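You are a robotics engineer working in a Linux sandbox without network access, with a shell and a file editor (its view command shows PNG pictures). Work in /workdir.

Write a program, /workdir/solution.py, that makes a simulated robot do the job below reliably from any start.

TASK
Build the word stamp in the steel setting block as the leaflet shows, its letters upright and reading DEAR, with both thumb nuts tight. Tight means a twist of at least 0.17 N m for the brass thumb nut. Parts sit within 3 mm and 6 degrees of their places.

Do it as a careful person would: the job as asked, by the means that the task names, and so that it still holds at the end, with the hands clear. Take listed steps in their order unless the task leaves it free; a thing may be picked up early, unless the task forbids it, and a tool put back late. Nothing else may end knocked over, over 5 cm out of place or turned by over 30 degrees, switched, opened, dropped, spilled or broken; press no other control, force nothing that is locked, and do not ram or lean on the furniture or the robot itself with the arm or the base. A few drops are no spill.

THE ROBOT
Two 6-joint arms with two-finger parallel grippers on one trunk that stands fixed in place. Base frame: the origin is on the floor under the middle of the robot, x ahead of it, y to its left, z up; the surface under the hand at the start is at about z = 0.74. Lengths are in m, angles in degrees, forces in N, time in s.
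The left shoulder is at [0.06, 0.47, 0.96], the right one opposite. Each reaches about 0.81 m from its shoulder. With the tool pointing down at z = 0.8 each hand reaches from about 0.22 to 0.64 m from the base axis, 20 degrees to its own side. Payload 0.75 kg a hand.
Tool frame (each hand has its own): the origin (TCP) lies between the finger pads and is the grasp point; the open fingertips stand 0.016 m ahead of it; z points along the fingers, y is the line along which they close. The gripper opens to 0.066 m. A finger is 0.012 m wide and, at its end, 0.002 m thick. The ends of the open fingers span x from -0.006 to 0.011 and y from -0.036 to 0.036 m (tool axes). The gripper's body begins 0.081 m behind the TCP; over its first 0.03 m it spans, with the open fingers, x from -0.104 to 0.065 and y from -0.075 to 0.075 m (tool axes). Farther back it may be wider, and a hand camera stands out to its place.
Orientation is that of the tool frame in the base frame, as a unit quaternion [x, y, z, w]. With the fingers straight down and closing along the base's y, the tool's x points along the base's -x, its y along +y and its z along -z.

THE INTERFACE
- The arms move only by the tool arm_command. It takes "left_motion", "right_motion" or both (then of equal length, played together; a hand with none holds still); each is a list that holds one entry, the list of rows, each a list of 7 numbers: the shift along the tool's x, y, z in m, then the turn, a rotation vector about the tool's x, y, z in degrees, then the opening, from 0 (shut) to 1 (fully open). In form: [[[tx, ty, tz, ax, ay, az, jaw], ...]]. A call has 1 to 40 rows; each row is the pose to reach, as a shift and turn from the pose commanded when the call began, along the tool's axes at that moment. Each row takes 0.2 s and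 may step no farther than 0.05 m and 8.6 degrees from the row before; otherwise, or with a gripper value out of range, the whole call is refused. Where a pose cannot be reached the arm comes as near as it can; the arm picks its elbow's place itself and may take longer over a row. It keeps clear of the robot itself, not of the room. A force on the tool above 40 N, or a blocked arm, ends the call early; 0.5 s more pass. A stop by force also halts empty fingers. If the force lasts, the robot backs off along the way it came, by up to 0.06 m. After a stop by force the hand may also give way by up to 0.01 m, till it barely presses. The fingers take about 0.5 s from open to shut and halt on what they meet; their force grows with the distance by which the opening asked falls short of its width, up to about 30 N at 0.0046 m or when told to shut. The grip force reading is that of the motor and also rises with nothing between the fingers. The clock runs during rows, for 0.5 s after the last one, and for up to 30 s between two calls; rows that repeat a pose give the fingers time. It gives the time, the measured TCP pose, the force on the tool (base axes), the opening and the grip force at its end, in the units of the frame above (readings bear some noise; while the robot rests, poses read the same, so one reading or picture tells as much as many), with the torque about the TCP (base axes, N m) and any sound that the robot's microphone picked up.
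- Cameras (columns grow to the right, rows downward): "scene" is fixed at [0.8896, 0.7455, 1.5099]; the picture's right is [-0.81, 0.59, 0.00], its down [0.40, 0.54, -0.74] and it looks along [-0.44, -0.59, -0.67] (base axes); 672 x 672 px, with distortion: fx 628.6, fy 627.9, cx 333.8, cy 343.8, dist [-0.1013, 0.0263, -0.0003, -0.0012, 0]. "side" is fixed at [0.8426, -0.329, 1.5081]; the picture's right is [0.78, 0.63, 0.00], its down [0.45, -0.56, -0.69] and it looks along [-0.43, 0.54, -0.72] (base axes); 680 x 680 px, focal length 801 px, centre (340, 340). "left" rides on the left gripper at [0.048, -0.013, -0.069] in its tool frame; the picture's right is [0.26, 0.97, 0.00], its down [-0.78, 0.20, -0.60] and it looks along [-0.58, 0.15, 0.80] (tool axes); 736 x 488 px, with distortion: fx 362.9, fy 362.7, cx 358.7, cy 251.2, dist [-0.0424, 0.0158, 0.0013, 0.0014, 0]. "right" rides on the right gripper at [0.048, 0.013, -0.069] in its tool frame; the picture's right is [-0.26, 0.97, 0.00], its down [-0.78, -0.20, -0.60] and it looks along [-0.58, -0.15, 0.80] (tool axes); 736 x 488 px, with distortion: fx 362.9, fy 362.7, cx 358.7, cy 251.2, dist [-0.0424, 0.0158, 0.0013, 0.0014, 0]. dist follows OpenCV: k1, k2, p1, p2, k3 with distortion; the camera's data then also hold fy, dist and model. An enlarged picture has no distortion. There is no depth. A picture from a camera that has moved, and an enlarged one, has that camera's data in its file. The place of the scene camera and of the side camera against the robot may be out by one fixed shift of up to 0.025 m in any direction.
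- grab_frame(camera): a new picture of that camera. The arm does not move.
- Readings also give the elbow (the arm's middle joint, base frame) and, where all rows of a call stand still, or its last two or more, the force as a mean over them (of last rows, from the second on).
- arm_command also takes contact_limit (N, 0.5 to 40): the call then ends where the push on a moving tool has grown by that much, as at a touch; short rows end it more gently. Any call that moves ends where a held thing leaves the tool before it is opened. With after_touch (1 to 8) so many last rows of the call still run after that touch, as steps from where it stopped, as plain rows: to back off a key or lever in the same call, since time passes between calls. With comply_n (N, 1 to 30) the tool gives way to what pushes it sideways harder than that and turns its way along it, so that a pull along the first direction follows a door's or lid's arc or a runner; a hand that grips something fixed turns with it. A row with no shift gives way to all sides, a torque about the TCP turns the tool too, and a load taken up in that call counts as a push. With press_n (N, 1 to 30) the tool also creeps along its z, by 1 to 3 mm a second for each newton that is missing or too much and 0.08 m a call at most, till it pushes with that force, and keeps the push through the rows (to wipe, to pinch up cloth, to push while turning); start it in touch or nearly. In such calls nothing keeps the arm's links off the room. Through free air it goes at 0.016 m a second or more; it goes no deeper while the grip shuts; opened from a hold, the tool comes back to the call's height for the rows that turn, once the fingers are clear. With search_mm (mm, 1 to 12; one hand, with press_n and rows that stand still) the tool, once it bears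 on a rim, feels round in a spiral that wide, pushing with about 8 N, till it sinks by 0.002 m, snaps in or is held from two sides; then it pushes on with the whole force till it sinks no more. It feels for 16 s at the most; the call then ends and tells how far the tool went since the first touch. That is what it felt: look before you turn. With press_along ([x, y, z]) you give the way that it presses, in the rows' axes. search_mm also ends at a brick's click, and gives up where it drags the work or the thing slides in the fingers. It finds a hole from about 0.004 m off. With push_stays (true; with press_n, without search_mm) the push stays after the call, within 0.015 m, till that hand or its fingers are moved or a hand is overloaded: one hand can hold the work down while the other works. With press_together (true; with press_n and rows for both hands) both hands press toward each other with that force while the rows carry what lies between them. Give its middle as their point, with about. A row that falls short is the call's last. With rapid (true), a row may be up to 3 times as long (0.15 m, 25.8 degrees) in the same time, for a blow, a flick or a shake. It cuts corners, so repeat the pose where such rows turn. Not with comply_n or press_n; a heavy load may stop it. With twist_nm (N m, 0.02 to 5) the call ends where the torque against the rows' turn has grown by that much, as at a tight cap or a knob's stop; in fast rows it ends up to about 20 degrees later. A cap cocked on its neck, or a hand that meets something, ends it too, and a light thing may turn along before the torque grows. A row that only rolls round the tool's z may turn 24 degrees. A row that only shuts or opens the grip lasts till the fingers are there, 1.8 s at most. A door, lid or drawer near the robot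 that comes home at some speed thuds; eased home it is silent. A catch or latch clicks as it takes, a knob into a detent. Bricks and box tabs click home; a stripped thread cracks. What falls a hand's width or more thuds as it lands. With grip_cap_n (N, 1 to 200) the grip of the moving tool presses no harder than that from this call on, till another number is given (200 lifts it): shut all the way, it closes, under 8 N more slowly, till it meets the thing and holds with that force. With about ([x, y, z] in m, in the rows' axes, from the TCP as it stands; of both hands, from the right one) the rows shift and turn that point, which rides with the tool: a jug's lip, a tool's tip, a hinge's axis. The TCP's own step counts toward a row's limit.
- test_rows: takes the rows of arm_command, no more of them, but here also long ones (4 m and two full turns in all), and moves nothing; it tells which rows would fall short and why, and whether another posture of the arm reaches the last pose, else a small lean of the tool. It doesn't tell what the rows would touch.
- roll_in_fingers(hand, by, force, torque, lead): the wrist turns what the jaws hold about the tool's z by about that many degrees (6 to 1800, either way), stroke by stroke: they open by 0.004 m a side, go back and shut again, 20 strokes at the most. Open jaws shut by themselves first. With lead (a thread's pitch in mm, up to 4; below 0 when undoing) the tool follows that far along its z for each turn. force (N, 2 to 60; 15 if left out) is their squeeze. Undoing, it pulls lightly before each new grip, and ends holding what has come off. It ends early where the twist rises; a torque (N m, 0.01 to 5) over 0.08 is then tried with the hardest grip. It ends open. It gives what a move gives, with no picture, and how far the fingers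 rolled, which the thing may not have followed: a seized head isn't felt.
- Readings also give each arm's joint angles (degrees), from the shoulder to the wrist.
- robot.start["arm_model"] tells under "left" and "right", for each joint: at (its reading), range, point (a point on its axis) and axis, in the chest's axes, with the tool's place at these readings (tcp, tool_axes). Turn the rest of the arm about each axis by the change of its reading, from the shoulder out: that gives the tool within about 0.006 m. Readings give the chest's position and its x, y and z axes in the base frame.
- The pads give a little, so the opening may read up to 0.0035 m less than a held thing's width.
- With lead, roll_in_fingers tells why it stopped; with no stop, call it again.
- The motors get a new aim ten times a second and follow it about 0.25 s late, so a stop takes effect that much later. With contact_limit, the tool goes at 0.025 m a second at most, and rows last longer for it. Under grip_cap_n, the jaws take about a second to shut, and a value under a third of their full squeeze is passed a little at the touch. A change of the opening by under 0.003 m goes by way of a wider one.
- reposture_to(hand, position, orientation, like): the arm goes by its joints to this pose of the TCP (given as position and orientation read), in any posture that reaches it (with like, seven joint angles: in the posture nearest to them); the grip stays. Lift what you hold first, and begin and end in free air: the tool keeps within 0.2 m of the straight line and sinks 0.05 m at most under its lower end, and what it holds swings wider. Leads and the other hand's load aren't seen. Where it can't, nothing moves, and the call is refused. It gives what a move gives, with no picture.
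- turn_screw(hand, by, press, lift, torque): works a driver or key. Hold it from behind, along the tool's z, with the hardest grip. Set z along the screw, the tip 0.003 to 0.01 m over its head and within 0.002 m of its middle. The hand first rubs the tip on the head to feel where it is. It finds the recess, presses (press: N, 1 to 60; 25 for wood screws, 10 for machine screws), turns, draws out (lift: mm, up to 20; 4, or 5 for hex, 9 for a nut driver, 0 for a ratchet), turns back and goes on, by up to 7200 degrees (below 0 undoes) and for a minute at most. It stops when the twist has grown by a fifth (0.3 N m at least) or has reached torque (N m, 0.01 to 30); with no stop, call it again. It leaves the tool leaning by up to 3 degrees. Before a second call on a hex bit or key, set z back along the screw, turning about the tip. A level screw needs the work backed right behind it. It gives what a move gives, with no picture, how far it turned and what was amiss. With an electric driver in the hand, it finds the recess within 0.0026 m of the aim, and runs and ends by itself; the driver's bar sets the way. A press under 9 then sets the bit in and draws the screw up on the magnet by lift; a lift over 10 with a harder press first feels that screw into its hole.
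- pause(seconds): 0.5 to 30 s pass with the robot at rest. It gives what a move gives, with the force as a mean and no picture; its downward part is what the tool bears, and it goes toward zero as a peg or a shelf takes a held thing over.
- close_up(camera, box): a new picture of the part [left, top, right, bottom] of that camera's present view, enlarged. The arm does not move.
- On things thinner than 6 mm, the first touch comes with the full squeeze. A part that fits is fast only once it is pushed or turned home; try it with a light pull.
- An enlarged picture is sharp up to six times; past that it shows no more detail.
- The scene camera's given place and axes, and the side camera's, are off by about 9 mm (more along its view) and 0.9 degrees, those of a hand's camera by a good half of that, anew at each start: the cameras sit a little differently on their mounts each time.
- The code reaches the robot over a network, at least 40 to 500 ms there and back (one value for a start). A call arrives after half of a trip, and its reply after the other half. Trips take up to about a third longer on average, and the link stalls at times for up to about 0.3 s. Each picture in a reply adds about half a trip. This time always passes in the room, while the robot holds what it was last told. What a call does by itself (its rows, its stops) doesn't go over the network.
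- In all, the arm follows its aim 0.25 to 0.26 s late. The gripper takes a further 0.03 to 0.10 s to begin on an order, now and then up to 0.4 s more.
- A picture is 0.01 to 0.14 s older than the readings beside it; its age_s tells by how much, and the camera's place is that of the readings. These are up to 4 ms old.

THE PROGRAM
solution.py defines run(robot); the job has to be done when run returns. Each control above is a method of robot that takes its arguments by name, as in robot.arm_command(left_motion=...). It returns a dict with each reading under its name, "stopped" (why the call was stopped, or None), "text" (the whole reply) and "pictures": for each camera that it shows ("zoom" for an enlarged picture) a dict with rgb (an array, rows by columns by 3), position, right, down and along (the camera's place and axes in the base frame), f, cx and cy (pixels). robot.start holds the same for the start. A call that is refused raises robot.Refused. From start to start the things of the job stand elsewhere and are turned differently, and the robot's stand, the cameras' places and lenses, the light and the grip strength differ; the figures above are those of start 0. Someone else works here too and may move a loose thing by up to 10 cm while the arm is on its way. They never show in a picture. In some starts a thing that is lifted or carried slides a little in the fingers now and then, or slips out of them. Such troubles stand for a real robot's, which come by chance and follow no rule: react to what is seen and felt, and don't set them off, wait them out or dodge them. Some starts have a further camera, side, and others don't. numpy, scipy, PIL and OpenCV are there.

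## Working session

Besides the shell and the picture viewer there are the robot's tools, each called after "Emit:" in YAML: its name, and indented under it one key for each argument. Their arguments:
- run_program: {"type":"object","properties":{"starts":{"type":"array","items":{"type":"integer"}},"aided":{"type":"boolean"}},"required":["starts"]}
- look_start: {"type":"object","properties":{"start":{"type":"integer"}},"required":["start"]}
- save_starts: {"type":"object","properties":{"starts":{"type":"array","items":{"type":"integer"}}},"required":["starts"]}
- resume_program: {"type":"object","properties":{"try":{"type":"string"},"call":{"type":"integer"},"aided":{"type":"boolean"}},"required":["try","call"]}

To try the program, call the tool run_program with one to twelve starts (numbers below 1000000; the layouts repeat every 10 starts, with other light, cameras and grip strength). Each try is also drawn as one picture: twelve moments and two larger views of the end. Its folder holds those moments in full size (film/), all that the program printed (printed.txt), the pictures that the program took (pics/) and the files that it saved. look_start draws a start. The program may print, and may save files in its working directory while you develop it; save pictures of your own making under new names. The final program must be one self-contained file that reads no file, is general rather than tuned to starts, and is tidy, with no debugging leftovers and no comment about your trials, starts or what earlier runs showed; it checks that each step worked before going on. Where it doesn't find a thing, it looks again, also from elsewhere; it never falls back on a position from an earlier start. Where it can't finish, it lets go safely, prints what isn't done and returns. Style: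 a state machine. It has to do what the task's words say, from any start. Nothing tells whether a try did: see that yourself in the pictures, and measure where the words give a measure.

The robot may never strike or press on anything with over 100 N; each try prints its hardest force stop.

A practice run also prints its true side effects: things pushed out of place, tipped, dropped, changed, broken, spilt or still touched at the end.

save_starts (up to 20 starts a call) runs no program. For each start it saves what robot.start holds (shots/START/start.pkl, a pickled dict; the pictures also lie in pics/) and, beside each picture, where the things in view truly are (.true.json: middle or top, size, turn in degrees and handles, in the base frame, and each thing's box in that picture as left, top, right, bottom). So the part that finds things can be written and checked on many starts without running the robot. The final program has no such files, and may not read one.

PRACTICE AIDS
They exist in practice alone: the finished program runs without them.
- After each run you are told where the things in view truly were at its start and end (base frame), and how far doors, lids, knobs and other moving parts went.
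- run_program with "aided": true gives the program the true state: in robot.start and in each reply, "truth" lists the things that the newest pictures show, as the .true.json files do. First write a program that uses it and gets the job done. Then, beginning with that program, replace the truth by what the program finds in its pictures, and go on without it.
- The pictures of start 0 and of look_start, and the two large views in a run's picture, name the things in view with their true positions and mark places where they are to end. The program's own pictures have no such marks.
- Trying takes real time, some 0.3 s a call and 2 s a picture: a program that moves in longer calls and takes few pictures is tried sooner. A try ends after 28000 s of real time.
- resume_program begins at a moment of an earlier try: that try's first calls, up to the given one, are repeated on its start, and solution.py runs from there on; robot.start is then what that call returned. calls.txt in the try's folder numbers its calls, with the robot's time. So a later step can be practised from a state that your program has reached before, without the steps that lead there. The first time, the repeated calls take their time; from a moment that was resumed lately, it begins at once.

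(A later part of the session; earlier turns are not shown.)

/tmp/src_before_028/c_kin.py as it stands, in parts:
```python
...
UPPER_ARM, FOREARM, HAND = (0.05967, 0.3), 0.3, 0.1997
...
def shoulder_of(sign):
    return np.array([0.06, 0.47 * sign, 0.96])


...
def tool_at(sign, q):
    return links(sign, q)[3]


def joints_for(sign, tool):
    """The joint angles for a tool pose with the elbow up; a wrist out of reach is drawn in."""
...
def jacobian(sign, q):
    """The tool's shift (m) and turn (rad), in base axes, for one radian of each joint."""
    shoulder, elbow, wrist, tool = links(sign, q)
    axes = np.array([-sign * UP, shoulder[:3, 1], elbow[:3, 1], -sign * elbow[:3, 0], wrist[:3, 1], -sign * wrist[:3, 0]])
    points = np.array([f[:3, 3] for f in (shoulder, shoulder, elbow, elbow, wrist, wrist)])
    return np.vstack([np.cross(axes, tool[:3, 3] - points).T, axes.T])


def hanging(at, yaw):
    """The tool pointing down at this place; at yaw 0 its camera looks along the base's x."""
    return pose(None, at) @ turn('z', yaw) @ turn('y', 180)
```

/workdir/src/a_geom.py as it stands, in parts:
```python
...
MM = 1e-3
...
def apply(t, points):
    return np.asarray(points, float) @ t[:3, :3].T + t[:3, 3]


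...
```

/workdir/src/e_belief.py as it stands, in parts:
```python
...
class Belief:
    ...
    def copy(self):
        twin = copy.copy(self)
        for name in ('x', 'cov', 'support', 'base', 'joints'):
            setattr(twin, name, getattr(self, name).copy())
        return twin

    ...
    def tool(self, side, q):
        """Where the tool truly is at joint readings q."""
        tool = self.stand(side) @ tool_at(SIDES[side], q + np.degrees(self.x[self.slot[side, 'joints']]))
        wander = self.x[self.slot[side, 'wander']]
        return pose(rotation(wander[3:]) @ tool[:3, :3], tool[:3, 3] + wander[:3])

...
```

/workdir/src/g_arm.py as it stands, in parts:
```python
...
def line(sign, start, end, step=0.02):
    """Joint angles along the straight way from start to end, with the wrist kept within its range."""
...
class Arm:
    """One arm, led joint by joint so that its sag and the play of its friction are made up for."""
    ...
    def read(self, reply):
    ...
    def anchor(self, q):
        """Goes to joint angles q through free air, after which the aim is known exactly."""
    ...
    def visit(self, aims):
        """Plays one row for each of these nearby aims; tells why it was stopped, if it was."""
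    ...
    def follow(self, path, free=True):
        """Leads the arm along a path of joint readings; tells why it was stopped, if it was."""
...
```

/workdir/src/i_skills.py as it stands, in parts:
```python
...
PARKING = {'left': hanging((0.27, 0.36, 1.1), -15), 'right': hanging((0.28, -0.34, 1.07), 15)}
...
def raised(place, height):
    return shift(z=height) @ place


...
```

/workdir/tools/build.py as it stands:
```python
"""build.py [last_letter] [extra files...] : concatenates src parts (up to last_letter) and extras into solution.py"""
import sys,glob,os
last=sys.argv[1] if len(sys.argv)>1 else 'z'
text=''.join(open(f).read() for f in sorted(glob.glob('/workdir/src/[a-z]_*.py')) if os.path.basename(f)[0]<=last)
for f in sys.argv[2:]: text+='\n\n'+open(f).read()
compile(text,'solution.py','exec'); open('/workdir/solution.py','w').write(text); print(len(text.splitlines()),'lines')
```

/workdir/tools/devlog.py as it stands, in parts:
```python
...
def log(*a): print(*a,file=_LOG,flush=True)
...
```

```bash
cd /workdir; cat tools/brief.py; ls runs/033_start106 | grep -v '^v' | tr '\n' ' '; echo; grep -n "TROUBLE\|^>>" runs/033_start106/log.txt | head -60
```

```text
"""brief.py run [from] [to]: condensed log"""
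import sys,re
L=open(sys.argv[1]+'/log.txt').read().split('\n'); a=int(sys.argv[2]) if len(sys.argv)>2 else 0; b=int(sys.argv[3]) if len(sys.argv)>3 else 10**9
n=0; last=''; out=[]
def sq(s): return re.sub(r'\s+',' ',s).replace('[ ','[').replace(' ]',']').strip()
for l in L:
    m=re.match(r'\s+#(\d+) t(\d+) (\w) (\w+) xyz (\[.*?\]) F (\[.*?\]) w (\S+) g (\S+) ?(.*)',l)
    if m: n=int(m[1])
    if not a<=n<=b: continue
    if m:
        F=[float(v) for v in m[6][1:-1].split()]
        out.append('#%s%s F%.0f w%s %s'%(m[1],m[3],F[2],m[7],m[9][:70]))
    elif ' off ' in l:
        v=[float(x) for x in re.findall(r'-?\d+\.\d*',l)]
        t=' (%.1f %.1f %.1f|%.1f)'%(v[0],v[1],v[2],v[5])
        if out and not out[-1].endswith(t): out[-1]+=t
    elif 'trim' in l: out[-1]+=' T'
    elif 'centred' in l: out[-1]+=' C'+sq(l)[7:]
    else: out.append('\n'+sq(l)+'\n' if l.startswith('==') or '!!' in l else '\n'+sq(l))
print(re.sub(r'\n\s*;?\s*\n','\n','; '.join(out)).replace('; \n','\n'))
calls.txt film film.png log.txt pics printed.txt s000_RISE.pkl s004_SURVEY.pkl s015_CHOOSE.pkl s015_PICK.pkl s027_INSERT.pkl s047_VERIFY.pkl s048_CHOOSE.pkl s048_DRAW.pkl s074_CHOOSE.pkl s074_PICK.pkl s077_CHOOSE.pkl s077_PICK.pkl s086_INSERT.pkl s1013_RECOVER.pkl s1016_CHOOSE.pkl s1016_SCREW.pkl s1016_SURVEY.pkl s1040_RECOVER.pkl s1043_CHOOSE.pkl s1043_SCREW.pkl s1043_SURVEY.pkl s1074_RECOVER.pkl s1077_CHOOSE.pkl s1077_SCREW.pkl s1077_SURVEY.pkl s109_VERIFY.pkl s1101_RECOVER.pkl s1104_CHOOSE.pkl s1104_SCREW.pkl s1104_SURVEY.pkl s110_CHOOSE.pkl s110_PICK.pkl s1130_RECOVER.pkl s1133_CHOOSE.pkl s1133_SCREW.pkl s1133_SURVEY.pkl s1157_RECOVER.pkl s1160_CHOOSE.pkl s1160_SCREW.pkl s1160_SURVEY.pkl s1186_RECOVER.pkl s1189_CHOOSE.pkl s1189_SCREW.pkl s1189_SURVEY.pkl s119_INSERT.pkl s1209_RECOVER.pkl s1213_CHOOSE.pkl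 s1213_RETREAT.pkl s1213_SURVEY.pkl s141_VERIFY.pkl s142_CHOOSE.pkl s142_PICK.pkl s156_INSERT.pkl s177_VERIFY.pkl s178_CHOOSE.pkl s178_PICK.pkl s190_SET_DOWN.pkl s201_CHOOSE.pkl s201_PICK.pkl s212_INSERT.pkl s234_VERIFY.pkl s235_CHOOSE.pkl s235_PICK.pkl s247_INSERT.pkl s249_RECOVER.pkl s250_SURVEY.pkl s262_CHOOSE.pkl s262_INSERT.pkl s264_RECOVER.pkl s265_SURVEY.pkl s277_CHOOSE.pkl s277_INSERT.pkl s300_VERIFY.pkl s301_CHOOSE.pkl s301_PICK.pkl s304_CHOOSE.pkl s304_PICK.pkl s317_INSERT.pkl s344_VERIFY.pkl s345_CHOOSE.pkl s345_PICK.pkl s357_INSERT.pkl s402_VERIFY.pkl s403_CHOOSE.pkl s403_PICK.pkl s413_INSERT.pkl s438_VERIFY.pkl s439_CHOOSE.pkl s439_SCREW.pkl s501_CHOOSE.pkl s501_PICK.pkl s514_SET_DOWN.pkl s523_CHOOSE.pkl s523_PICK.pkl s526_CHOOSE.pkl s526_PICK.pkl s535_INSERT.pkl s561_VERIFY.pkl s562_CHOOSE.pkl s562_SCREW.pkl s730_RECOVER.pkl s734_CHOOSE.pkl s734_SCREW.pkl s734_SURVEY.pkl s775_RECOVER.pkl s778_CHOOSE.pkl s778_SCREW.pkl s778_SURVEY.pkl s799_CHOOSE.pkl s799_SCREW.pkl s842_RECOVER.pkl s845_CHOOSE.pkl s845_SCREW.pkl s845_SURVEY.pkl s871_RECOVER.pkl s874_CHOOSE.pkl s874_SCREW.pkl s874_SURVEY.pkl s898_RECOVER.pkl s901_CHOOSE.pkl s901_SCREW.pkl s901_SURVEY.pkl s922_RECOVER.pkl s926_CHOOSE.pkl s926_SCREW.pkl s926_SURVEY.pkl s945_RECOVER.pkl s948_CHOOSE.pkl s948_SCREW.pkl s948_SURVEY.pkl s978_RECOVER.pkl s981_CHOOSE.pkl s981_SCREW.pkl s981_SURVEY.pkl solution.py 
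119:>> The frame is put in place.
195:>> The frame is put in place.
282:>> The letter D is put in place.
366:>> The letter E is put in place.
459:>> The letter A is put in place.
595:>> The letter R is put in place.
633:!! TROUBLE the setting block is not where it was
634:>> insert: the setting block is not where it was
666:!! TROUBLE the setting block is not where it was
667:>> insert: the setting block is not where it was
1031:>> The handle is put in place.
1121:>> The first nut is put in place.
1231:>> The first nut is run down.
1374:>> The second nut is put in place.
1639:!! TROUBLE the left arm was stopped: stopped in row 6 (left hand): the held thing left the tool; the commanded pose is now the measured one
1640:>> screw: the left arm was stopped: stopped in row 6 (left hand): the held thing left the tool; the commanded pose is now the measured one
1737:!! TROUBLE the hand was pushed off the second nut
1738:>> screw: the hand was pushed off the second nut
1793:>> The second nut is made snug.
1873:!! TROUBLE the hand was pushed off the first nut
1874:>> screw: the hand was pushed off the first nut
1944:!! TROUBLE the fingers do not come to rest round the first nut
1945:>> screw: the fingers do not come to rest round the first nut
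2004:!! TROUBLE the fingers do not come to rest round the first nut
2005:>> screw: the fingers do not come to rest round the first nut
2056:!! TROUBLE the left arm was stopped: stopped in row 6 (left hand): the held thing left the tool; the commanded pose is now the measured one
2057:>> screw: the left arm was stopped: stopped in row 6 (left hand): the held thing left the tool; the commanded pose is now the measured one
2119:!! TROUBLE the hand was pushed off the first nut
2120:>> screw: the hand was pushed off the first nut
2198:!! TROUBLE the fingers do not come to rest round the first nut
2199:>> screw: the fingers do not come to rest round the first nut
2278:!! TROUBLE the fingers do not come to rest round the first nut
2279:>> screw: the fingers do not come to rest round the first nut
2342:!! TROUBLE the fingers do not come to rest round the first nut
2343:>> screw: the fingers do not come to rest round the first nut
2419:!! TROUBLE the fingers do not come to rest round the first nut
2420:>> screw: the fingers do not come to rest round the first nut
2482:!! TROUBLE the fingers do not come to rest round the first nut
2483:>> screw: the fingers do not come to rest round the first nut
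2549:!! TROUBLE the fingers do not come to rest round the first nut
2550:>> screw: the fingers do not come to rest round the first nut
2609:!! TROUBLE the fingers do not come to rest round the first nut
2610:>> screw: the fingers do not come to rest round the first nut
2675:!! TROUBLE the fingers do not come to rest round the first nut
2676:>> screw: the fingers do not come to rest round the first nut
2727:!! TROUBLE the left arm was stopped: stopped in row 6 (left hand): the held thing left the tool; the commanded pose is now the measured one
2728:>> screw: the left arm was stopped: stopped in row 6 (left hand): the held thing left the tool; the commanded pose is now the measured one
2739:>> Not done: the first nut is not tightened.
2740:>> Not done: the second nut is not tightened.
```

```bash
cd /workdir; cat tools/dev.py; cat tools/mont.py; ls exp | tr '\n' ' '
```

```text
import sys,json,pickle,glob,time,os
sys.path.insert(0,'/workdir/tools')
from mont import mont
for f in sorted(glob.glob('/workdir/src/[a-z]_*.py')): exec(compile(open(f).read(),f,'exec'))
np.set_printoptions(precision=2,suppress=True,linewidth=170)
def loadpic(base):
    d=json.load(open(base+'.json')); d['rgb']=cv2.imread(base+'.png')[:,:,::-1]; return Picture(d)
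def loadpk(f):
    d=pickle.load(open(f,'rb')); return Picture(d['pic']),d['r']
def truepose(x,y,yaw,z=0.74): return shift(x,y,z)@turn('z',yaw)
def draw(pic,items,scale=1,others=(),img=None):
    im=cv2.resize(pic.rgb[:,:,::-1].astype(np.uint8),None,fx=scale,fy=scale,interpolation=cv2.INTER_CUBIC) if img is None else img
    im=np.ascontiguousarray(im)
    for shape,place in items:
        e=Edges(pic,shape,place,others,3,piece_px=7)
        if not e.count: continue
        g,w=e.match(np.zeros(e.count),1.0)
        for p,ww in zip(e.origin,w):
            cv2.circle(im,tuple(int(round(v*16)) for v in (p+.5)*scale-.5),16,(0,255,0) if ww>0.15 else (255,0,255),-1,cv2.LINE_AA,4)
    return im
def overlay(eyes,scale=1):
    B=eyes.belief; im=draw(eyes.picture,[(eyes.fingers,B.between(eyes.camera,eyes.side)[0])],scale)
    for p in eyes.parts:
        if B.knows(p): im=draw(eyes.picture,[(p.look.shape,B.between(eyes.camera,p)[0])],scale,eyes.screens(B,[p]),im)
    return im
def P6(v): return pose_of(np.r_[np.array(v[:3])*MM,np.radians(v[3:6])])
def S6(T): return step_of(T)*[1e3,1e3,1e3,57.296,57.296,57.296]
def toolof(r,side): return pose(Rotation.from_quat(r[side+'_orientation']).as_matrix(),r[side+'_position'])
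NAMES={'steel setting block':0,'letter frame':1,'red stamp handle':2,'letter block':3,'brass thumb nut':7,'stamp leaflet':9}
def layout(s):
    """true poses of the parts of a layout, in make_parts order"""
    best={}
    for st in (s%10,s%10+10):
        for f in sorted(glob.glob(f'/workdir/shots/{st}/pics/*.true.json')):
            T=json.load(open(f))['things']
            for n,i in NAMES.items():
                L=[truepose(*t['centre'][:2],t['yaw']) for t in T if t['name']==n]
                if len(L)>len(best.get(i,[])): best[i]=L
    return [t for i in sorted(best) for t in best[i]]
def errors(eyes,truth):
    out=[]
    for i,p in enumerate(eyes.parts):
        if not eyes.belief.knows(p): out.append('--'); continue
        if i>=len(truth): out.append('(%.3f,%.3f,%.0f)'%(*eyes.belief.place(p)[:2,3],yaw_of(eyes.belief.place(p)))); continue
        T=eyes.belief.place(p); c=[truth[7],truth[8]] if i in(7,8) else [truth[i]]
        t=min(c,key=lambda t:np.linalg.norm((t-T)[:3,3])); d=(T-t)[:3,3]*1e3
        out.append('%.1f,%.1f,%.0f'%(d[0],d[1],wrap(yaw_of(T)-yaw_of(t),p.look.period)))
    return ' | '.join(out)
PARTS=make_parts()
def restore(run,n):
    """Eyes as they were just after look n of a run (before tracking)"""
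    d=pickle.load(open(f'{run}/v{n:03d}.pkl','rb')); ix=lambda k:PARTS[k] if isinstance(k,int) else k
    E=Eyes(PARTS,{}); B=E.belief; B.x,B.cov,B.joints=d['x'],d['cov'],d['joints']
    B.support={ix(k):ix(v) for k,v in d['support'].items()}; B.base={ix(k):v for k,v in d['base'].items()}
    f=sorted((x for x in glob.glob(f'{run}/pics/*.json') if '/000_' not in x and 'true' not in x),key=lambda x:int(os.path.basename(x).split('_')[0]))[looks(run).index(n)]
    E.show(d['side'],loadpic(f[:-5]),B.joints[d['side']],d['opening']); E.bare=np.unpackbits(d['bare'])[:E.bare.size].reshape(E.bare.shape)>0
    E.truth=d['truth']; return E
def looks(run): return sorted(int(os.path.basename(f)[1:-4]) for f in glob.glob(run+'/v*.pkl'))
import sys, cv2, numpy as np
def mont(files, cols, out, scale=1.0):
    ims=[cv2.imread(f) if isinstance(f,str) else f for f in files]
    ims=[cv2.resize(i,None,fx=scale,fy=scale,interpolation=cv2.INTER_AREA if scale<1 else cv2.INTER_CUBIC) for i in ims]
    h=max(i.shape[0] for i in ims); w=max(i.shape[1] for i in ims)
    rows=(len(ims)+cols-1)//cols
    M=np.zeros((rows*h,cols*w,3),np.uint8)
    for k,i in enumerate(ims):
        M[(k//cols)*h:(k//cols)*h+i.shape[0],(k%cols)*w:(k%cols)*w+i.shape[1]]=i
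    cv2.imwrite(out,M)
if __name__=='__main__':
    mont(sys.argv[4:],int(sys.argv[2]),sys.argv[1],float(sys.argv[3]))
base.py c1.py c1a.py c1b.py c1c.py dims.py err.py err2.py err3.py fing.py fing2.py glyph.py glyph2.py leaf.py m1.py m1a.py m1b.py m2.py m3.py m3a.py m3b.py m4.py m4a.py m5.py m5a.py m6.py m6a.py m7.py m7a.py t_bare.py t_cal.py t_find.py t_frame.py t_leaf.py t_plan.py t_plan2.py t_plan3.py t_rect.py t_replay.py t_survey.py t_zoom.py tt12.pkl tt2.pkl tt22.pkl x_back.py x_ins.py x_meas.py x_scr.py x_shift.py 
```

```bash
cd /workdir; python tools/brief.py runs/033_start106 403 845 | cut -c1-260 | grep -v "^sight\|^look" | head -230
```

```text
Traceback (most recent call last):
  File "/workdir/tools/brief.py", line 15, in <module>
    t=' (%.1f %.1f %.1f|%.1f)'%(v[0],v[1],v[2],v[5])
                                ~^^^
IndexError: list index out of range
```

```bash
cd /workdir; sed -i "s/elif ' off ' in l:/elif l.strip().startswith('off '):/" tools/brief.py; python tools/brief.py runs/033_start106 403 845 | cut -c1-200 | grep -v "^sight\|^look" | head -230
```

```text
#404l F0 w66.1 
-> first nut on table [373.83 -21.24 -0.04 0.01 -0.02 0.15] chi 5; #406l F1 w36.9 
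-> first nut on table [373.82 -21.24 -0.04 0.02 -0.02 0.19] chi 3; #408l F1 w36.9  (0.5 -0.4 -6.0|0.2) T; #409l F0 w36.9  (-2.3 3.7 -5.7|0.2) T; #410l F-1 w36.9  (-0.9 0.7 -1.4|-0.0); #411l F0 w36.9  
== INSERT first nut at 413 cpu 179
; #414l F-2 w23.1 ; #415l F-2 w23.1 
-> first nut on left [-0.65 -0.24 24.25 -89.36 154.94 -1.46] chi 8
-> setting block on table [460.99 113.77 0.07 -0.01 -0.11 114.46] chi 8
-> first nut on left [-0.58 -0.28 24.23 -89.47 155.16 -1.3] chi 1 (1.4 1.4 -11.0|-0.3) T; #420l F-0 w23.1  (-3.3 -2.2 -9.2|-0.1) T; #421l F0 w23.1  (-2.0 1.6 -8.5|0.0) (-2.0 1.6 -20.9|0.0); #422l F1 w
inserted True 4.6
sector [155.8 -154.2]; #433l F10 w23.7 ; #434l F-1 w23.7 
roll q5 -154 twist 0.028 T 0.039 h 6.0 astray [-2.09 2.17 -0.68]; #435l F-2 w23.7 
roll q5 -154 twist -0.004 T 0.029 h 6.0 astray [-1.13 2.67 -0.39]; #436l F-1 w30.9 ; #437l F-3 w30.9 ; #438l F-3 w65.6 
== VERIFY first nut at 438 cpu 184
find setting block False
-> first nut on frame [54.07 0.08 43.55 0.71 -0.14 0.] chi 6
== CHOOSE first nut at 439 cpu 186
sits first nut True frame [54.07 0.08 43.55 0.71 -0.14 0.]
>> The first nut is put in place.
move first nut left hold [0.85 1.47 22.8 60. 0.] -> frame [54. 0. 37.6 0. 0. 0.]
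== CHOOSE first nut at 439 cpu 186
move first nut left hold [1.7 0. 22.8 0. 0.] -> frame [54. 0. 37.6 0. 0. 0.]
== SCREW first nut at 439 cpu 187
; #440l F-3 w65.6 ; #441l F-2 w65.6 
find setting block False
-> first nut on frame [54.14 0.04 43.63 -0. -0.61 0.] chi 5; #443l F2 w36.7 
find setting block False
-> first nut on frame [54.19 0.16 43.67 0.3 -0.84 0.] chi 6; #445l F1 w36.7  (1.3 -1.4 -4.8|0.0) T; #446l F0 w36.7  (-1.4 1.0 -4.4|-0.1); #447l F1 w36.7  (-1.0 1.1 -3.8|-0.1); #448l F1 w36.7  (1.0 -0.
sector [155.41 -154.59]; #449l F1 w32.9 ; #450l F-1 w32.9 
roll q5 155 twist -0.033 T 0.002 h 6.1 astray [-3.02 -0.2 -1.44]
roll q5 75 twist 0.018 T -0.031 h 6.0 astray [-2.5 -0.09 -2.02]; #453l F-2 w32.9 
roll q5 155 twist -0.026 T 0.027 h 6.0 astray [-1.72 -0.71 -2.04]
roll q5 75 twist 0.006 T -0.005 h 6.0 astray [-1.94 -1.32 -2.9]; #456l F-2 w32.9 
roll q5 155 twist -0.005 T -0.034 h 6.0 astray [-0.29 0.02 -2.41]
wound h 5.97 handle frame [0.97 0.31 28.23 -0.75 0.55 0.1] block [460.9 113.79 114.5]; #458l F-1 w24.0 ; #459l F-3 w23.6 ; #460l F-3 w23.6 
roll q5 -154 twist 0.008 T 0.029 h 6.0 astray [-0.85 0.87 -1.54]; #461l F-2 w33.0 ; #462l F-1 w33.0 ; #463l F-1 w33.0 
roll q5 155 twist -0.019 T 0.025 h 5.1 astray [-0.84 0.47 0.44]
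wound h 5.04 handle frame [0.98 0.31 28.25 -0.74 0.57 0.1] block [460.91 113.78 114.5]; #465l F-0 w24.3 ; #466l F-3 w23.9 ; #467l F-1 w23.9 
roll q5 -154 twist 0.012 T -0.014 h 5.0 astray [-0.51 0.76 0.62]; #468l F-2 w33.2 ; #469l F-1 w33.2 ; #470l F-1 w33.2 
roll q5 155 twist -0.004 T 0.031 h 4.2 astray [-0.65 0.73 2.5]
wound h 4.15 handle frame [0.99 0.3 28.25 -0.72 0.59 0.1] block [460.91 113.77 114.5]; #472l F-0 w24.3 ; #473l F-0 w24.0 ; #474l F-1 w24.0 
roll q5 -155 twist -0.013 T -0.014 h 4.2 astray [-2. 1.23 2.88]; #475l F-0 w32.8 ; #476l F0 w32.8 ; #477l F-1 w32.8 
roll q5 155 twist -0.060 T -0.021 h 3.3 astray [-1.9 0.58 3.91]
roll q5 75 twist 0.017 T 0.001 h 3.3 astray [0.33 1.09 5.11]; #480l F0 w32.8 
roll q5 155 twist -0.049 T 0.040 h 3.3 astray [-0.88 1.37 4.11]
roll q5 75 twist 0.013 T 0.048 h 3.2 astray [-0.29 0.13 4.53]; #483l F0 w32.8 
roll q5 155 twist -0.019 T 0.012 h 3.2 astray [-0.58 1.01 3.04]
roll q5 75 twist 0.016 T 0.032 h 3.3 astray [-0.74 -0.03 2.34]; #486l F0 w32.8 
roll q5 155 twist -0.014 T 0.037 h 3.3 astray [-0.33 0.29 1.22]
wound h 3.25 handle frame [1.03 0.29 28.26 -0.68 0.64 0.1] block [460.9 113.76 114.5]; #488l F1 w24.3 ; #489l F1 w23.9 ; #490l F2 w23.9 
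roll q5 -154 twist 0.041 T 0.027 h 3.2 astray [-2.14 1.49 -0.03]; #491l F0 w32.7 ; #492l F0 w32.7 ; #493l F-0 w32.7 
roll q5 155 twist -0.003 T -0.011 h 2.4 astray [-0.34 -0.01 -0.4]
wound h 2.39 handle frame [1.03 0.28 28.26 -0.67 0.65 0.09] block [460.89 113.75 114.5]; #495l F0 w24.4 ; #496l F0 w23.8 ; #497l F0 w23.8 
roll q5 -154 twist 0.009 T -0.026 h 2.4 astray [-1.96 1.78 -1.28]; #498l F0 w23.8 
roll q5 -154 twist -0.017 T 0.025 h 1.5 astray [-1.87 1.76 -0.42]; #499l F-1 w30.5 ; #500l F-3 w30.5 ; #501l F-2 w65.8 
>> The first nut is run down.
== CHOOSE first nut at 501 cpu 206
move second nut right hold [1.7 0. 22.8 0. 0.] -> table [320. 0. 0. 0. 0. 0.]
== PICK second nut at 501 cpu 207
; #502l F-2 w65.8 ; #503l F-1 w65.8 ; #504r F1 w65.9 
-> second nut on table [326.03 -156.72 -0. -0.01 -0. 0.01] chi 3; #506r F2 w37.2 
-> second nut on table [326. -156.69 -0. -0.01 -0. 0.01] chi 0; #508r F2 w37.2  (-0.1 0.1 -5.5|0.3) T; #509r F1 w37.2  (-2.8 -2.5 -4.4|-0.0) T; #510r F1 w37.2  (-1.4 -1.8 -3.6|0.2); #511r F2 w37.2  (-
== SET_DOWN second nut at 514 cpu 210
; #515r F0 w23.1 
-> second nut on right [0.03 -0.25 24.39 0.01 -179.22 -0.32] chi 19; #517r F1 w23.1  (0.4 0.9 -3.0|0.2); #518r F1 w23.1  (0.3 0.8 -0.9|0.2); #519r F6 w23.1  (0.5 1.0 0.8|0.2); #520r F11 w23.1  (0.2 0.
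== CHOOSE second nut at 523 cpu 211
move second nut left hold [1.7 0. 22.8 0. 0.] -> frame [-54. 0. 37.6 0. 0. 0.]
== PICK second nut at 523 cpu 212
; #524r F-2 w66.1 ; #525l F0 w65.8 
surprise second nut 564
find second nut True 0.16/1.00 table [296.09 -60.33 -0. -0. 0. -0.]
== CHOOSE second nut at 526 cpu 214
move second nut left hold [1.7 0. 22.8 0. 0.] -> frame [-54. 0. 37.6 0. 0. 0.]
== PICK second nut at 526 cpu 215
; #527l F0 w65.8 
-> second nut on table [296.26 -60.47 -0. -0. -0. 0.01] chi 1; #529l F1 w36.7 
-> second nut on table [296.29 -60.45 -0. -0. -0. 0.01] chi 0; #531l F1 w36.7  (0.3 0.4 -7.0|-0.1) T; #532l F-0 w36.7  (0.3 0.7 -2.3|0.1); #533l F0 w36.7  (0.5 0.5 -2.0|0.2); #534l F1 w36.7  (1.0 -0.9
== INSERT second nut at 535 cpu 217
; #536l F-1 w23.5 
-> second nut on left [-0.04 -0.41 23.21 0.09 178.49 -0.59] chi 7
surprise setting block 33
-> setting block on table [460.21 114.05 0.06 -0.09 -0.14 114.25] chi 3
-> second nut on left [-0.05 -0.38 23.17 0.12 178.35 -1.18] chi 2 (4.1 3.2 -7.9|0.2) T; #541l F-0 w23.5  (-4.4 -1.4 -9.6|-0.2) T; #542l F0 w23.5  (-1.6 -0.2 -7.2|-0.3) T; #543l F0 w23.5  (-2.6 3.3 -9.
inserted True 5.7
sector [159.91 79.91]; #555l F5 w23.9 ; #556l F-3 w23.7 
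roll q5 80 twist 0.021 T 0.049 h 6.0 astray [1.09 -0.82 3.29]; #557l F-3 w23.7 
roll q5 80 twist 0.012 T -0.002 h 5.8 astray [1.12 -0.67 4.31]; #558l F-0 w30.7 ; #559l F-3 w30.7 ; #560l F-1 w65.9 ; #561l F1 w65.9 
== VERIFY second nut at 561 cpu 221
-> setting block on table [460.23 114.14 0.03 -0.23 -0.15 114.18] chi 8
-> second nut on frame [-54.36 -0.36 43.54 -0.27 -0.24 -0.] chi 8
== CHOOSE second nut at 562 cpu 222
sits second nut True frame [-54.36 -0.36 43.54 -0.27 -0.24 -0.]
>> The second nut is put in place.
move second nut left hold [1.7 0. 22.8 0. 0.] -> frame [-54. 0. 37.6 0. 0. 0.]
== CHOOSE second nut at 562 cpu 222
move second nut left hold [0.85 1.47 22.8 60. 0.] -> frame [-54. 0. 37.6 0. 0. 0.]
== SCREW second nut at 562 cpu 222
; #563l F-1 w65.9 ; #564l F-0 w65.9 
surprise handle 28
-> setting block on table [460.33 113.98 0.03 -0.26 -0.23 114.2] chi 11
-> second nut on frame [-54.49 -0.21 43.46 0.49 -0.06 -0.] chi 8; #566l F1 w36.7 
surprise handle 29
-> setting block on table [460.37 113.96 0.03 -0.31 -0.31 114.21] chi 6
-> second nut on frame [-54.51 -0.24 43.49 0.62 0.06 0.] chi 1; #568l F1 w36.7  (-1.3 0.6 -15.3|0.1) T; #569l F-1 w36.7  (-2.4 1.1 -10.7|-0.0); #570l F-0 w36.7  (-2.1 0.8 -10.3|-0.0); #571l F-0 w36.7 
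sector [10.15 -159.85]; #581l F0 w32.9 ; #582l F1 w32.9 
roll q5 10 twist -0.014 T -0.049 h 5.9 astray [0.62 2.05 0.57]
surprise second nut 20
wound h 5.92 handle frame [0.96 0.29 27.98 -1.02 0.52 0.17] block [460.56 113.86 114.19]; #584l F0 w24.1 ; #585l F2 w24.1 ; #586l F-0 w24.1 
roll q5 -160 twist 0.040 T 0.035 h 5.9 astray [-0.23 1.13 -6.35]; #587l F-1 w33.2 ; #588l F0 w33.2 ; #589l F0 w33.2 
roll q5 10 twist -0.030 T -0.014 h 5.4 astray [0.01 0.8 2.57]
surprise second nut 22
wound h 5.46 handle frame [0.94 0.28 27.97 -1. 0.46 0.15] block [460.71 113.75 114.13]; #591l F0 w24.7 ; #592l F1 w24.1 ; #593l F1 w24.1 
roll q5 -159 twist 0.045 T 0.017 h 5.5 astray [0.29 1.37 -4.59]; #594l F0 w33.0 ; #595l F0 w33.0 ; #596l F1 w33.0 
roll q5 10 twist -0.026 T -0.011 h 5.0 astray [-0.05 0.28 1.3]
wound h 5.05 handle frame [0.95 0.29 27.95 -1.01 0.43 0.15] block [460.75 113.8 114.14]; #598l F3 w24.2 ; #599l F3 w24.2 ; #600l F3 w24.2 
roll q5 -159 twist 0.065 T 0.041 h 5.1 astray [0.02 1.41 -3.35]; #601l F0 w33.4 ; #602l F0 w33.4 ; #603l F1 w33.4 
roll q5 10 twist 0.004 T -0.028 h 4.6 astray [-0.6 0.13 -0.62]
wound h 4.60 handle frame [0.95 0.29 27.94 -1.01 0.42 0.15] block [460.77 113.88 114.16]; #605l F2 w24.4 ; #606l F4 w23.8 ; #607l F5 w23.8 
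roll q5 -159 twist 0.060 T 0.058 h 4.6 astray [-0.52 0.8 -3.36]; #608l F1 w32.8 ; #609l F-0 w32.8 ; #610l F1 w32.8 
roll q5 10 twist -0.035 T 0.006 h 4.1 astray [-1.49 -0.25 -2.11]
wound h 4.08 handle frame [0.95 0.28 27.95 -1.01 0.41 0.14] block [460.77 113.93 114.16]; #612l F1 w24.5 ; #613l F2 w24.5 ; #614l F1 w24.5 
roll q5 -159 twist 0.049 T 0.057 h 4.1 astray [-1.16 1.15 -4.]; #615l F-0 w33.4 ; #616l F0 w33.4 ; #617l F0 w33.4 
roll q5 10 twist -0.022 T -0.047 h 3.6 astray [-1.54 0.01 -3.02]
roll q5 -69 twist 0.044 T -0.004 h 3.6 astray [-2.61 2.62 -7.93]; #620l F-0 w33.4 
roll q5 10 twist -0.044 T -0.032 h 3.6 astray [-1.41 -0.71 0.2]
wound h 3.56 handle frame [0.94 0.28 27.96 -1.01 0.41 0.14] block [460.74 114. 114.18]; #622l F0 w24.4 ; #623l F4 w23.8 ; #624l F2 w23.8 
roll q5 -160 twist 0.019 T 0.047 h 3.6 astray [-0.22 1.02 -2.6]; #625l F-0 w32.7 ; #626l F0 w32.7 ; #627l F1 w32.7 
roll q5 10 twist -0.034 T 0.023 h 3.1 astray [-0.7 0.03 1.24]
wound h 2.79 handle frame [0.84 0.23 28.09 -0.95 0.35 0.16] block [460.91 113.93 114.15]; #629l F1 w24.5 ; #630l F1 w24.4 ; #631l F2 w24.3 
roll q5 -160 twist 0.000 T -0.028 h 2.8 astray [0.67 0.97 -7.1]; #632l F-0 w33.2 ; #633l F0 w33.2 ; #634l F0 w33.2 
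roll q5 10 twist -0.012 T -0.073 h 2.3 astray [-1.07 0.01 -2.75]
roll q5 -69 twist 0.032 T -0.012 h 2.4 astray [-2.52 1.94 -6.53]; #637l F-0 w33.2 
roll q5 10 twist -0.029 T -0.024 h 2.4 astray [-0.8 0.27 -0.08]
wound h 2.41 handle frame [0.84 0.23 28.09 -0.95 0.35 0.16] block [460.92 113.96 114.16]; #639l F1 w23.9 ; #640l F3 w23.9 ; #641l F3 w23.9 
roll q5 -159 twist 0.049 T 0.061 h 2.4 astray [-0.26 0.92 -1.5]; #642l F0 w33.1 ; #643l F0 w33.1 ; #644l F0 w33.1 
roll q5 10 twist -0.049 T 0.044 h 1.9 astray [0.04 0.18 0.82]
wound h 2.01 handle frame [0.84 0.22 28.09 -0.95 0.34 0.16] block [460.95 113.95 114.16]; #646l F2 w24.6 ; #647l F1 w24.6 ; #648l F2 w24.6 
roll q5 -160 twist 0.014 T 0.025 h 2.0 astray [-0.31 1.32 -2.38]; #649l F0 w33.4 ; #650l F1 w33.4 ; #651l F0 w33.4 
roll q5 10 twist -0.014 T -0.013 h 1.5 astray [-0.34 0.2 2.28]
wound h 1.57 handle frame [0.84 0.22 28.09 -0.95 0.34 0.16] block [460.97 113.96 114.16]; #653l F-0 w24.2 ; #654l F4 w24.0 ; #655l F0 w24.0 
roll q5 -160 twist 0.027 T 0.046 h 1.6 astray [-0.63 1.05 -2.92]; #656l F-0 w32.8 ; #657l F1 w32.8 ; #658l F1 w32.8 
roll q5 10 twist -0.036 T -0.005 h 1.1 astray [0.31 0.4 1.13]
wound h 1.13 handle frame [0.84 0.22 28.09 -0.95 0.34 0.16] block [460.97 113.98 114.16]; #660l F0 w24.5 ; #661l F3 w24.5 ; #662l F1 w24.8 ; #663l F1 w24.5 
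roll q5 -159 twist 0.045 T -0.008 h 1.1 astray [0.53 0.57 -4.7]; #664l F-1 w33.1 ; #665l F1 w33.1 ; #666l F0 w33.1 
roll q5 10 twist -0.036 T -0.031 h 0.7 astray [-0.55 0. 1.71]
wound h 0.71 handle frame [0.84 0.22 28.09 -0.95 0.34 0.16] block [460.99 113.96 114.16]; #668l F0 w23.7 ; #669l F6 w23.7 ; #670l F1 w23.7 ; #671l F5 w23.7 
roll q5 -160 twist 0.003 T 0.044 h 0.7 astray [0.25 0.88 -2.43]; #672l F0 w32.8 ; #673l F1 w32.8 ; #674l F0 w32.8 
roll q5 10 twist -0.029 T 0.005 h 0.2 astray [-0.97 -0.49 -0.7]
wound h 0.22 handle frame [0.84 0.22 28.09 -0.95 0.34 0.16] block [460.98 113.98 114.16]; #676l F-1 w24.3 ; #677l F2 w24.3 ; #678l F3 w24.3 ; #679l F1 w24.3 
roll q5 -160 twist 0.042 T 0.020 h 0.2 astray [-0.35 0.88 -4.98]; #680l F-0 w33.5 ; #681l F0 w33.5 ; #682l F0 w33.5 
roll q5 10 twist -0.040 T -0.024 h -0.0 astray [-0.51 0.37 1.42]
wound h -0.01 handle frame [0.84 0.22 28.09 -0.95 0.34 0.16] block [460.97 114. 114.16]; #684l F2 w23.7 ; #685l F1 w24.3 ; #686l F1 w24.3 ; #687l F2 w24.3 
roll q5 -159 twist 0.052 T 0.059 h -0.0 astray [1.07 0.54 -6.08]; #688l F-0 w33.3 ; #689l F0 w33.3 ; #690l F1 w33.3 
roll q5 10 twist -0.019 T 0.021 h -0.0 astray [0.58 0.47 0.18]
wound h 0.05 handle frame [0.84 0.22 28.09 -0.94 0.35 0.16] block [460.97 114.02 114.17]; #692l F0 w24.0 ; #693l F0 w24.0 ; #694l F1 w23.9 ; #695l F1 w23.9 
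roll q5 -159 twist 0.045 T 0.039 h 0.0 astray [2.12 0.66 -6.15]; #696l F1 w33.3 ; #697l F0 w33.3 ; #698l F1 w33.3 
roll q5 10 twist -0.028 T -0.049 h -0.0 astray [-0.29 -0.38 -0.89]
wound h -0.03 handle frame [0.84 0.22 28.09 -0.94 0.35 0.16] block [460.96 114.04 114.17]; #700l F0 w24.5 ; #701l F0 w24.5 ; #702l F1 w24.5 ; #703l F1 w23.7 
roll q5 -160 twist 0.030 T 0.045 h -0.0 astray [2. 0.72 -6.05]; #704l F0 w32.7 ; #705l F1 w32.7 ; #706l F1 w32.7 
roll q5 10 twist 0.005 T -0.047 h -0.0 astray [0.06 0.13 2.77]
wound h -0.01 handle frame [0.84 0.22 28.09 -0.94 0.35 0.16] block [460.98 114.05 114.17]; #708l F0 w24.3 ; #709l F2 w24.2 ; #710l F2 w23.7 ; #711l F3 w24.4 
roll q5 -159 twist 0.052 T 0.110 h -0.0 astray [2.24 0.73 -6.11]; #712l F2 w33.4 ; #713l F1 w33.4 ; #714l F0 w33.4 
roll q5 10 twist -0.028 T 0.028 h -0.0 astray [-1.92 0.48 -3.77]
roll q5 -69 twist 0.038 T 0.050 h -0.1 astray [-1.82 0.33 -4.62]; #717l F0 w33.4 
roll q5 10 twist 0.012 T -0.004 h -0.1 astray [-0.9 0.43 0.11]
wound h -0.07 handle frame [0.84 0.22 28.09 -0.93 0.36 0.16] block [460.99 114.05 114.17]; #719l F1 w23.7 ; #720l F0 w24.2 ; #721l F1 w24.2 ; #722l F-1 w24.3 
roll q5 -159 twist 0.052 T 0.061 h -0.1 astray [2.6 0.74 -5.48]; #723l F-1 w33.0 ; #724l F1 w33.0 ; #725l F0 w33.0 
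roll q5 10 twist 0.004 T -0.008 h -0.0 astray [-0.24 0.26 -1.79]
wound h -0.08 handle frame [0.84 0.22 28.09 -0.93 0.36 0.16] block [460.98 114.06 114.17]; #727l F-0 w24.5 ; #728l F-0 w24.4 ; #729l F0 w21.6 ; #730l F1 w3.8 stopped in row 6 (left hand): the held thi
!! TROUBLE the left arm was stopped: stopped in row 6 (left hand): the held thing left the tool; the commanded pose is now the measured one
>> screw: the left arm was stopped: stopped in row 6 (left hand): the held thing left the tool; the commanded pose is now the measured one
== RECOVER second nut at 730 cpu 257
; #731l F-0 w16.0 ; #732l F-3 w16.0 ; #733l F-1 w66.0 ; #734l F-0 w66.0 
== SURVEY second nut at 734 cpu 257
== CHOOSE second nut at 734 cpu 257
move second nut left hold [0.85 1.47 22.8 60. 0.] -> frame [-54. 0. 37.6 0. 0. 0.]
== SCREW second nut at 734 cpu 258
; #735l F-2 w66.0 
surprise setting block 249
-> setting block on table [459.2 115.78 0.02 -0.24 -0.46 112.31] chi 4
-> second nut on frame [-54.15 -0.26 37.36 0.67 -0.14 -0.] chi 4; #737l F0 w37.0 
-> setting block on table [459.11 115.73 -0. -0.26 -0.5 112.28] chi 11
-> second nut on frame [-54.31 -0.35 37.33 0.78 0.15 0.] chi 2; #739l F-1 w37.0  (0.1 -1.3 -7.1|-0.0) T; #740l F-1 w37.0  (-2.5 1.6 -8.6|-0.1) T; #741l F-2 w37.0  (-0.6 0.2 -8.8|-0.1) T; #742l F-1 w37
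sector [18.38 -161.62]; #756l F0 w33.0 ; #757l F1 w33.0 
roll q5 18 twist -0.000 T 0.012 h -0.3 astray [0.87 5.27 9.32]
roll q5 -61 twist 0.027 T 0.008 h -0.4 astray [1.08 -0.2 4.85]; #760l F1 w33.0 
roll q5 18 twist -0.011 T 0.008 h -0.4 astray [0.58 2.78 6.46]
surprise second nut 26; #762l F0 w33.0 
roll q5 -61 twist 0.057 T 0.042 h -0.4 astray [0.64 -1.53 3.59]; #763l F1 w33.0 
roll q5 18 twist -0.029 T -0.007 h -0.4 astray [0.8 1.36 1.49]
surprise handle 20
wound h -0.44 handle frame [0.89 0.27 28.16 -0.93 0.35 0.13] block [458.98 115.99 112.19]; #765l F2 w24.5 ; #766l F0 w24.5 ; #767l F2 w24.4 ; #768l F2 w24.5 
roll q5 -161 twist 0.048 T 0.057 h -0.4 astray [2.32 0.86 -5.67]; #769l F-0 w33.8 ; #770l F0 w33.8 ; #771l F0 w33.8 
roll q5 18 twist -0.014 T 0.006 h -0.0 astray [0.3 1.08 1.25]
surprise handle 27
wound h -0.14 handle frame [0.89 0.27 28.19 -0.91 0.36 0.13] block [458.86 116.09 112.19]; #773l F-0 w24.3 ; #774l F1 w24.2 ; #775l F1 w21.6 
!! TROUBLE the hand was pushed off the second nut
>> screw: the hand was pushed off the second nut
== RECOVER second nut at 775 cpu 266
; #776l F1 w33.5 ; #777l F-3 w33.4 ; #778l F-1 w65.8 
== SURVEY second nut at 778 cpu 266
== CHOOSE second nut at 778 cpu 266
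move second nut left hold [0.85 1.47 22.8 60. 0.] -> frame [-54. 0. 37.6 0. 0. 0.]
== SCREW second nut at 778 cpu 267
; #779l F-2 w65.8 
surprise setting block 53
-> setting block on table [457.52 117.14 -0.05 -0.19 -0.58 112.29] chi 4
-> second nut on frame [-54.23 0.18 37.61 0.61 0.08 -0.] chi 7; #781l F1 w36.3 
surprise handle 31
-> setting block on table [457.56 116.74 -0.05 -0.26 -0.62 112.27] chi 8
-> second nut on frame [-54.11 0.15 37.66 0.81 0.14 0.] chi 0; #783l F1 w36.3  (0.2 -0.8 -5.6|0.1) T; #784l F-1 w36.3  (-1.8 -0.6 -0.3|-0.2)
sector [48.3 -161.7]; #785l F0 w32.5 ; #786l F1 w32.5 ; #787l F0 w32.5 
roll q5 48 twist 0.003 T 0.002 h 0.1 astray [-0.61 3.21 4.7]
surprise handle 57; #789l F1 w32.5 
roll q5 -31 twist 0.028 T -0.009 h -0.0 astray [0.36 -2.21 4.46]; #790l F0 w32.5 
roll q5 48 twist -0.051 T -0.012 h -0.0 astray [0.69 0.48 2.17]
surprise handle 40
wound h -0.05 handle frame [0.85 0.3 28.16 -0.94 0.35 0.11] block [457.51 116.76 112.22]; #792l F0 w23.7 ; #793l F-0 w24.2 ; #794l F-0 w24.3 ; #795l F1 w24.1 
roll q5 -108 twist 0.117 T 0.082 h -0.0 astray [-1.1 0.15 -4.13]; #796l F-0 w24.1 
roll q5 -108 twist -0.006 T 0.040 h -0.0 astray [-1.04 0.34 -4.19]; #797l F-1 w31.0 ; #798l F-2 w31.0 ; #799l F-3 w65.9 
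>> The second nut is made snug.
== CHOOSE second nut at 799 cpu 274
move first nut left hold [0.85 1.47 22.8 60. 0.] -> frame [54. 0. 37.6 0. 0. 0.]
== SCREW first nut at 799 cpu 275
; #800l F1 w65.9 
find setting block False
-> first nut on frame [54.16 0.25 39.29 0.71 -0.27 0.] chi 8; #802l F2 w36.7 
find setting block False
-> first nut on frame [54.12 0.3 39.21 1.01 -0.32 -0.] chi 3; #804l F1 w36.7  (1.1 -1.3 -5.5|0.1) T; #805l F0 w36.7  (-2.7 0.1 -3.6|-0.1) T; #806l F0 w36.7  (-0.8 1.9 -3.6|0.0) T; #807l F0 w36.7  (-0.
sector [162.76 -157.24]; #811l F1 w32.9 ; #812l F-1 w32.9 ; #813l F-2 w32.9 
roll q5 163 twist 0.030 T 0.003 h 1.6 astray [-1.32 1.05 -3.96]
```

```bash
cd /workdir; sed -n 585,587p runs/033_start106/calls.txt | cut -c1-700; cat exp/x_scr.py | head -30; grep -n "roll_in" -A12 runs/024_start39/log.txt | cut -c1-420 | head -60
```

```text
585 1316.7 s arm_command
586 1318.9 s arm_command
587 1320.5 s arm_command
TIGHT=.5
def _run(robot):
    job,d=load_job(robot,'024_start30','s319_SCREW')
    H=job.hands; move=job.move
    H.belief.seat(move.part, move.support, raised(move.place, THREAD_LENGTH * MM), ON_STUD)
    H.let_go(move)
    job.run(State.VERIFY)
```

```bash
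cd /workdir; cat > exp/x_roll.py <<'EOF'
def _run(robot):
    arm=Arm(robot,'left'); D=[]
    other=Arm(robot,'right')
    other.anchor(joints_for(-1, raised(other.tool, max(0.0, 1.07 - other.tool[2, 3])))); other.anchor(joints_for(-1,PARKING['right']))
    arm.anchor(joints_for(1, raised(arm.tool, max(0.0, 1.07 - arm.tool[2, 3]))))
    def rec(tag):
        D.append((tag,arm.aim.copy(),arm.q.copy(),arm.reply['left_joint angles'],arm.reply['clock']))
        log(tag,'aim-q',arm.aim-arm.q,'tcp',(arm.tool[:3,3]-T0[:3,3])*1e3)
    def roll(base,a,b,orbit=0,step=22,tag=''):
        aims=[]
        for ang in np.linspace(a,b,int(abs(b-a)/step)+2)[1:]:
            q=base.copy(); q[5]=ang
            if orbit:
                want=apply(tool_at(1,base),(0,0,.009)); 
                for _ in range(3):
                    T=tool_at(1,q); J=jacobian(1,q); p=apply(T,(orbit*MM,0,.009))
                    q[3:5]+=np.degrees(np.linalg.solve(J[:2,3:5],(want-p)[:2]))
            aims.append(q)
        arm.visit(aims+aims[-1:]*2); rec('%s %d'%(tag,b))
    for at in ((0.46,0.055,0.88),(0.42,0.15,0.88)):
        T0=hanging(at,30); q0=joints_for(1,T0); log('POSE',at,q0,np.linalg.norm(apply(T0,(0,0,-HAND))-shoulder_of(1)))
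        arm.anchor(joints_for(1,hanging((0.38,0.1,0.95),30)))
        arm.follow(line(1,arm.q,joints_for(1,raised(T0,.03))))
        arm.follow(line(1,arm.q,q0)); rec('start')
        base=q0+arm.sag; lo,hi=-150,20
        roll(base,arm.aim[5],hi,tag='pure')
        for k in range(3): roll(base,hi,lo,tag='pure'); roll(base,lo,hi,tag='pure')
        for d,n in ((.3,3),(-.6,3)):
            base=base+[0,d,0,0,0,0]
            for k in range(n): roll(base,hi,lo,tag='sh%+.1f'%d); roll(base,lo,hi,tag='sh%+.1f'%d)
        base=base+[0,.3,0,0,0,0]
        for k in range(4): roll(base,hi,-20,tag='short'); roll(base,-20,hi,tag='short')
        for k in range(3): roll(base,hi,lo,2,tag='orbit'); roll(base,lo,hi,2,tag='orbit')
        for j in (3,4):
            base=base.copy(); base[j]+=.5
            roll(base,hi,lo,tag='q%d'%j); roll(base,lo,hi,tag='q%d'%j)
    pickle.dump(D,open('roll.pkl','wb'))
EOF
python tools/build.py z tools/devlog.py exp/x_roll.py
```

```text
2186 lines
```

Emit:
run_program:
  starts: [100]

```text
start 100: the program crashed; ended at 12 s after 7 calls; force stops 0; side effects: none; picture: runs/034_start100/film.png
truly, at the start (base frame, m): steel setting block middle [0.481, 0.105, 0.748], turned -102.0 degrees; letter frame middle [0.368, 0.099, 0.765], turned 87.0 degrees; letter block middle [0.478, 0.227, 0.756], turned -171.0 degrees; letter block middle [0.331, -0.166, 0.756], turned -86.0 degrees; letter block middle [0.314, 0.216, 0.756], turned 6.0 degrees; letter block middle [0.297, -0.02, 0.756], turned -150.0 degrees; red stamp handle middle [0.493, -0.062, 0.768], turned 17.0 degrees; brass thumb nut middle [0.442, -0.136, 0.747], turned -88.0 degrees; brass thumb nut middle [0.289, 0.085, 0.747], turned -176.0 degrees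; teal cipher disc middle [0.39, -0.205, 0.746], turned 12.0 degrees; white end cap middle [0.315, -0.215, 0.75], turned 90.0 degrees; stamp leaflet middle [0.39, 0.479, 0.873], turned -90.0 degrees; yellow cipher disc middle [0.47, -0.205, 0.746], turned 137.0 degrees; pencil middle [0.621, -0.04, 0.827], turned 91.0 degrees; colored pencil middle [0.621, -0.031, 0.826], turned 90.0 degrees; colored pencil middle [0.621, -0.023, 0.827], turned 89.0 degrees
truly, at the end (base frame, m): steel setting block middle [0.481, 0.105, 0.748], turned -102.0 degrees; letter frame middle [0.368, 0.099, 0.765], turned 87.0 degrees; letter block middle [0.478, 0.227, 0.756], turned -171.0 degrees; letter block middle [0.331, -0.166, 0.756], turned -86.0 degrees; letter block middle [0.314, 0.216, 0.756], turned 6.0 degrees; letter block middle [0.297, -0.02, 0.756], turned -150.0 degrees; red stamp handle middle [0.493, -0.062, 0.768], turned 17.0 degrees; brass thumb nut middle [0.442, -0.136, 0.747], turned -88.0 degrees; brass thumb nut middle [0.289, 0.085, 0.747], turned -176.0 degrees; tape spool middle [0.617, 0.061, 0.784], turned 160.0 degrees; tape roll middle [0.621, 0.06, 0.783], turned 160.0 degrees; colored pencil middle [0.621, -0.023, 0.827], turned 89.0 degrees; colored pencil middle [0.621, -0.031, 0.826], turned 90.0 degrees; tape dispenser middle [0.618, 0.061, 0.768], turned 160.0 degrees; pencil middle [0.621, -0.04, 0.827], turned 91.0 degrees; eraser middle [0.637, 0.013, 0.749], turned 146.0 degrees
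truly, parts that move: ink pad lid turns from 0 (shut) to 178 (open) degrees: 178 at the start, 178 to 178 on the way, 178 at the end
Traceback (most recent call last):
  File "solution.py", line 1018, in call
    self.read(getattr(self.robot, control)(**arguments))
              ~~~~~~~~~~~~~~~~~~~~~~~~~~~~^^^^^^^^^^^^^
Refused: row 1 steps farther than a row can; nothing moved

During handling of the above exception, another exception occurred:

Traceback (most recent call last):
  File "solution.py", line 2146, in run
    try: _run(robot)
         ~~~~^^^^^^^
  File "solution.py", line 2175, in _run
    roll(base,arm.aim[5],hi,tag='pure')
    ~~~~^^^^^^^^^^^^^^^^^^^^^^^^^^^^^^^
  File "solution.py", line 2168, in roll
    arm.visit(aims+aims[-1:]*2); rec('%s %d'%(tag,b))
    ~~~~~~~~~^^^^^^^^^^^^^^^^^^
  File "solution.py", line 1045, in visit
    before, stopped = self.q, self.rows([step_of(back @ tool_at(self.sign, aim)) for aim in aims])
                              ~~~~~~~~~^^^^^^^^^^^^^^^^^^^^^^^^^^^^^^^^^^^^^^^^^^^^^^^^^^^^^^^^^^^
  File "solution.py", line 1027, in rows
    return self.call('arm_command', **{self.side + '_motion': [rows]}, **options)['stopped']
           ~~~~~~~~~^^^^^^^^^^^^^^^^^^^^^^^^^^^^^^^^^^^^^^^^^^^^^^^^^^^^^^^^^^^^^
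  File "solution.py", line 2057, in g
    r=f(self,*a,**k)
  File "solution.py", line 1020, in call
    raise Trouble(f'{control} was refused: {refusal}')
<run_path>.Trouble: arm_command was refused: row 1 steps farther than a row can; nothing moved
```

```bash
cd /workdir; python - <<'EOF'
s=open('exp/x_roll.py').read()
s=s.replace("""        arm.visit(aims+aims[-1:]*2)""","""        first=aims[0].copy(); first[5]=arm.aim[5]
        if np.abs(first-arm.aim).max()>.25: aims=[first]+aims
        arm.visit(aims+aims[-1:]*2)""")
s=s.replace("""    for at in (""","""    arm.anchor(joints_for(1,hanging((0.38,0.1,0.95),30)))
    for name,k,vals in (('shift',0,(.5,1,1.5,2,3,5)),('z',2,(.5,1,2,3,5)),('tilt',3,(.05,.1,.2,.3,.5,1,2))):
        for v in vals:
            row=[0,0,0,0,0,22,1]; row[k]=v*(MM if k<3 else 1)
            try: robot.arm_command(left_motion=[[row,[0,0,0,0,0,0,1]]]); log('accepted',name,v)
            except robot.Refused as e: log('refused',name,v)
    for at in (""")
s=s.replace("""        for k in range(3): roll(base,hi,lo,2,tag='orbit'); roll(base,lo,hi,2,tag='orbit')""","""        try:
            for k in range(3): roll(base,hi,lo,2,tag='orbit'); roll(base,lo,hi,2,tag='orbit')
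        except Trouble:
            for k in range(3): roll(base,hi,lo,2,8,tag='orbit'); roll(base,lo,hi,2,8,tag='orbit')""")
open('exp/x_roll.py','w').write(s)
EOF
python tools/build.py z tools/devlog.py exp/x_roll.py
```

```text
2197 lines
```

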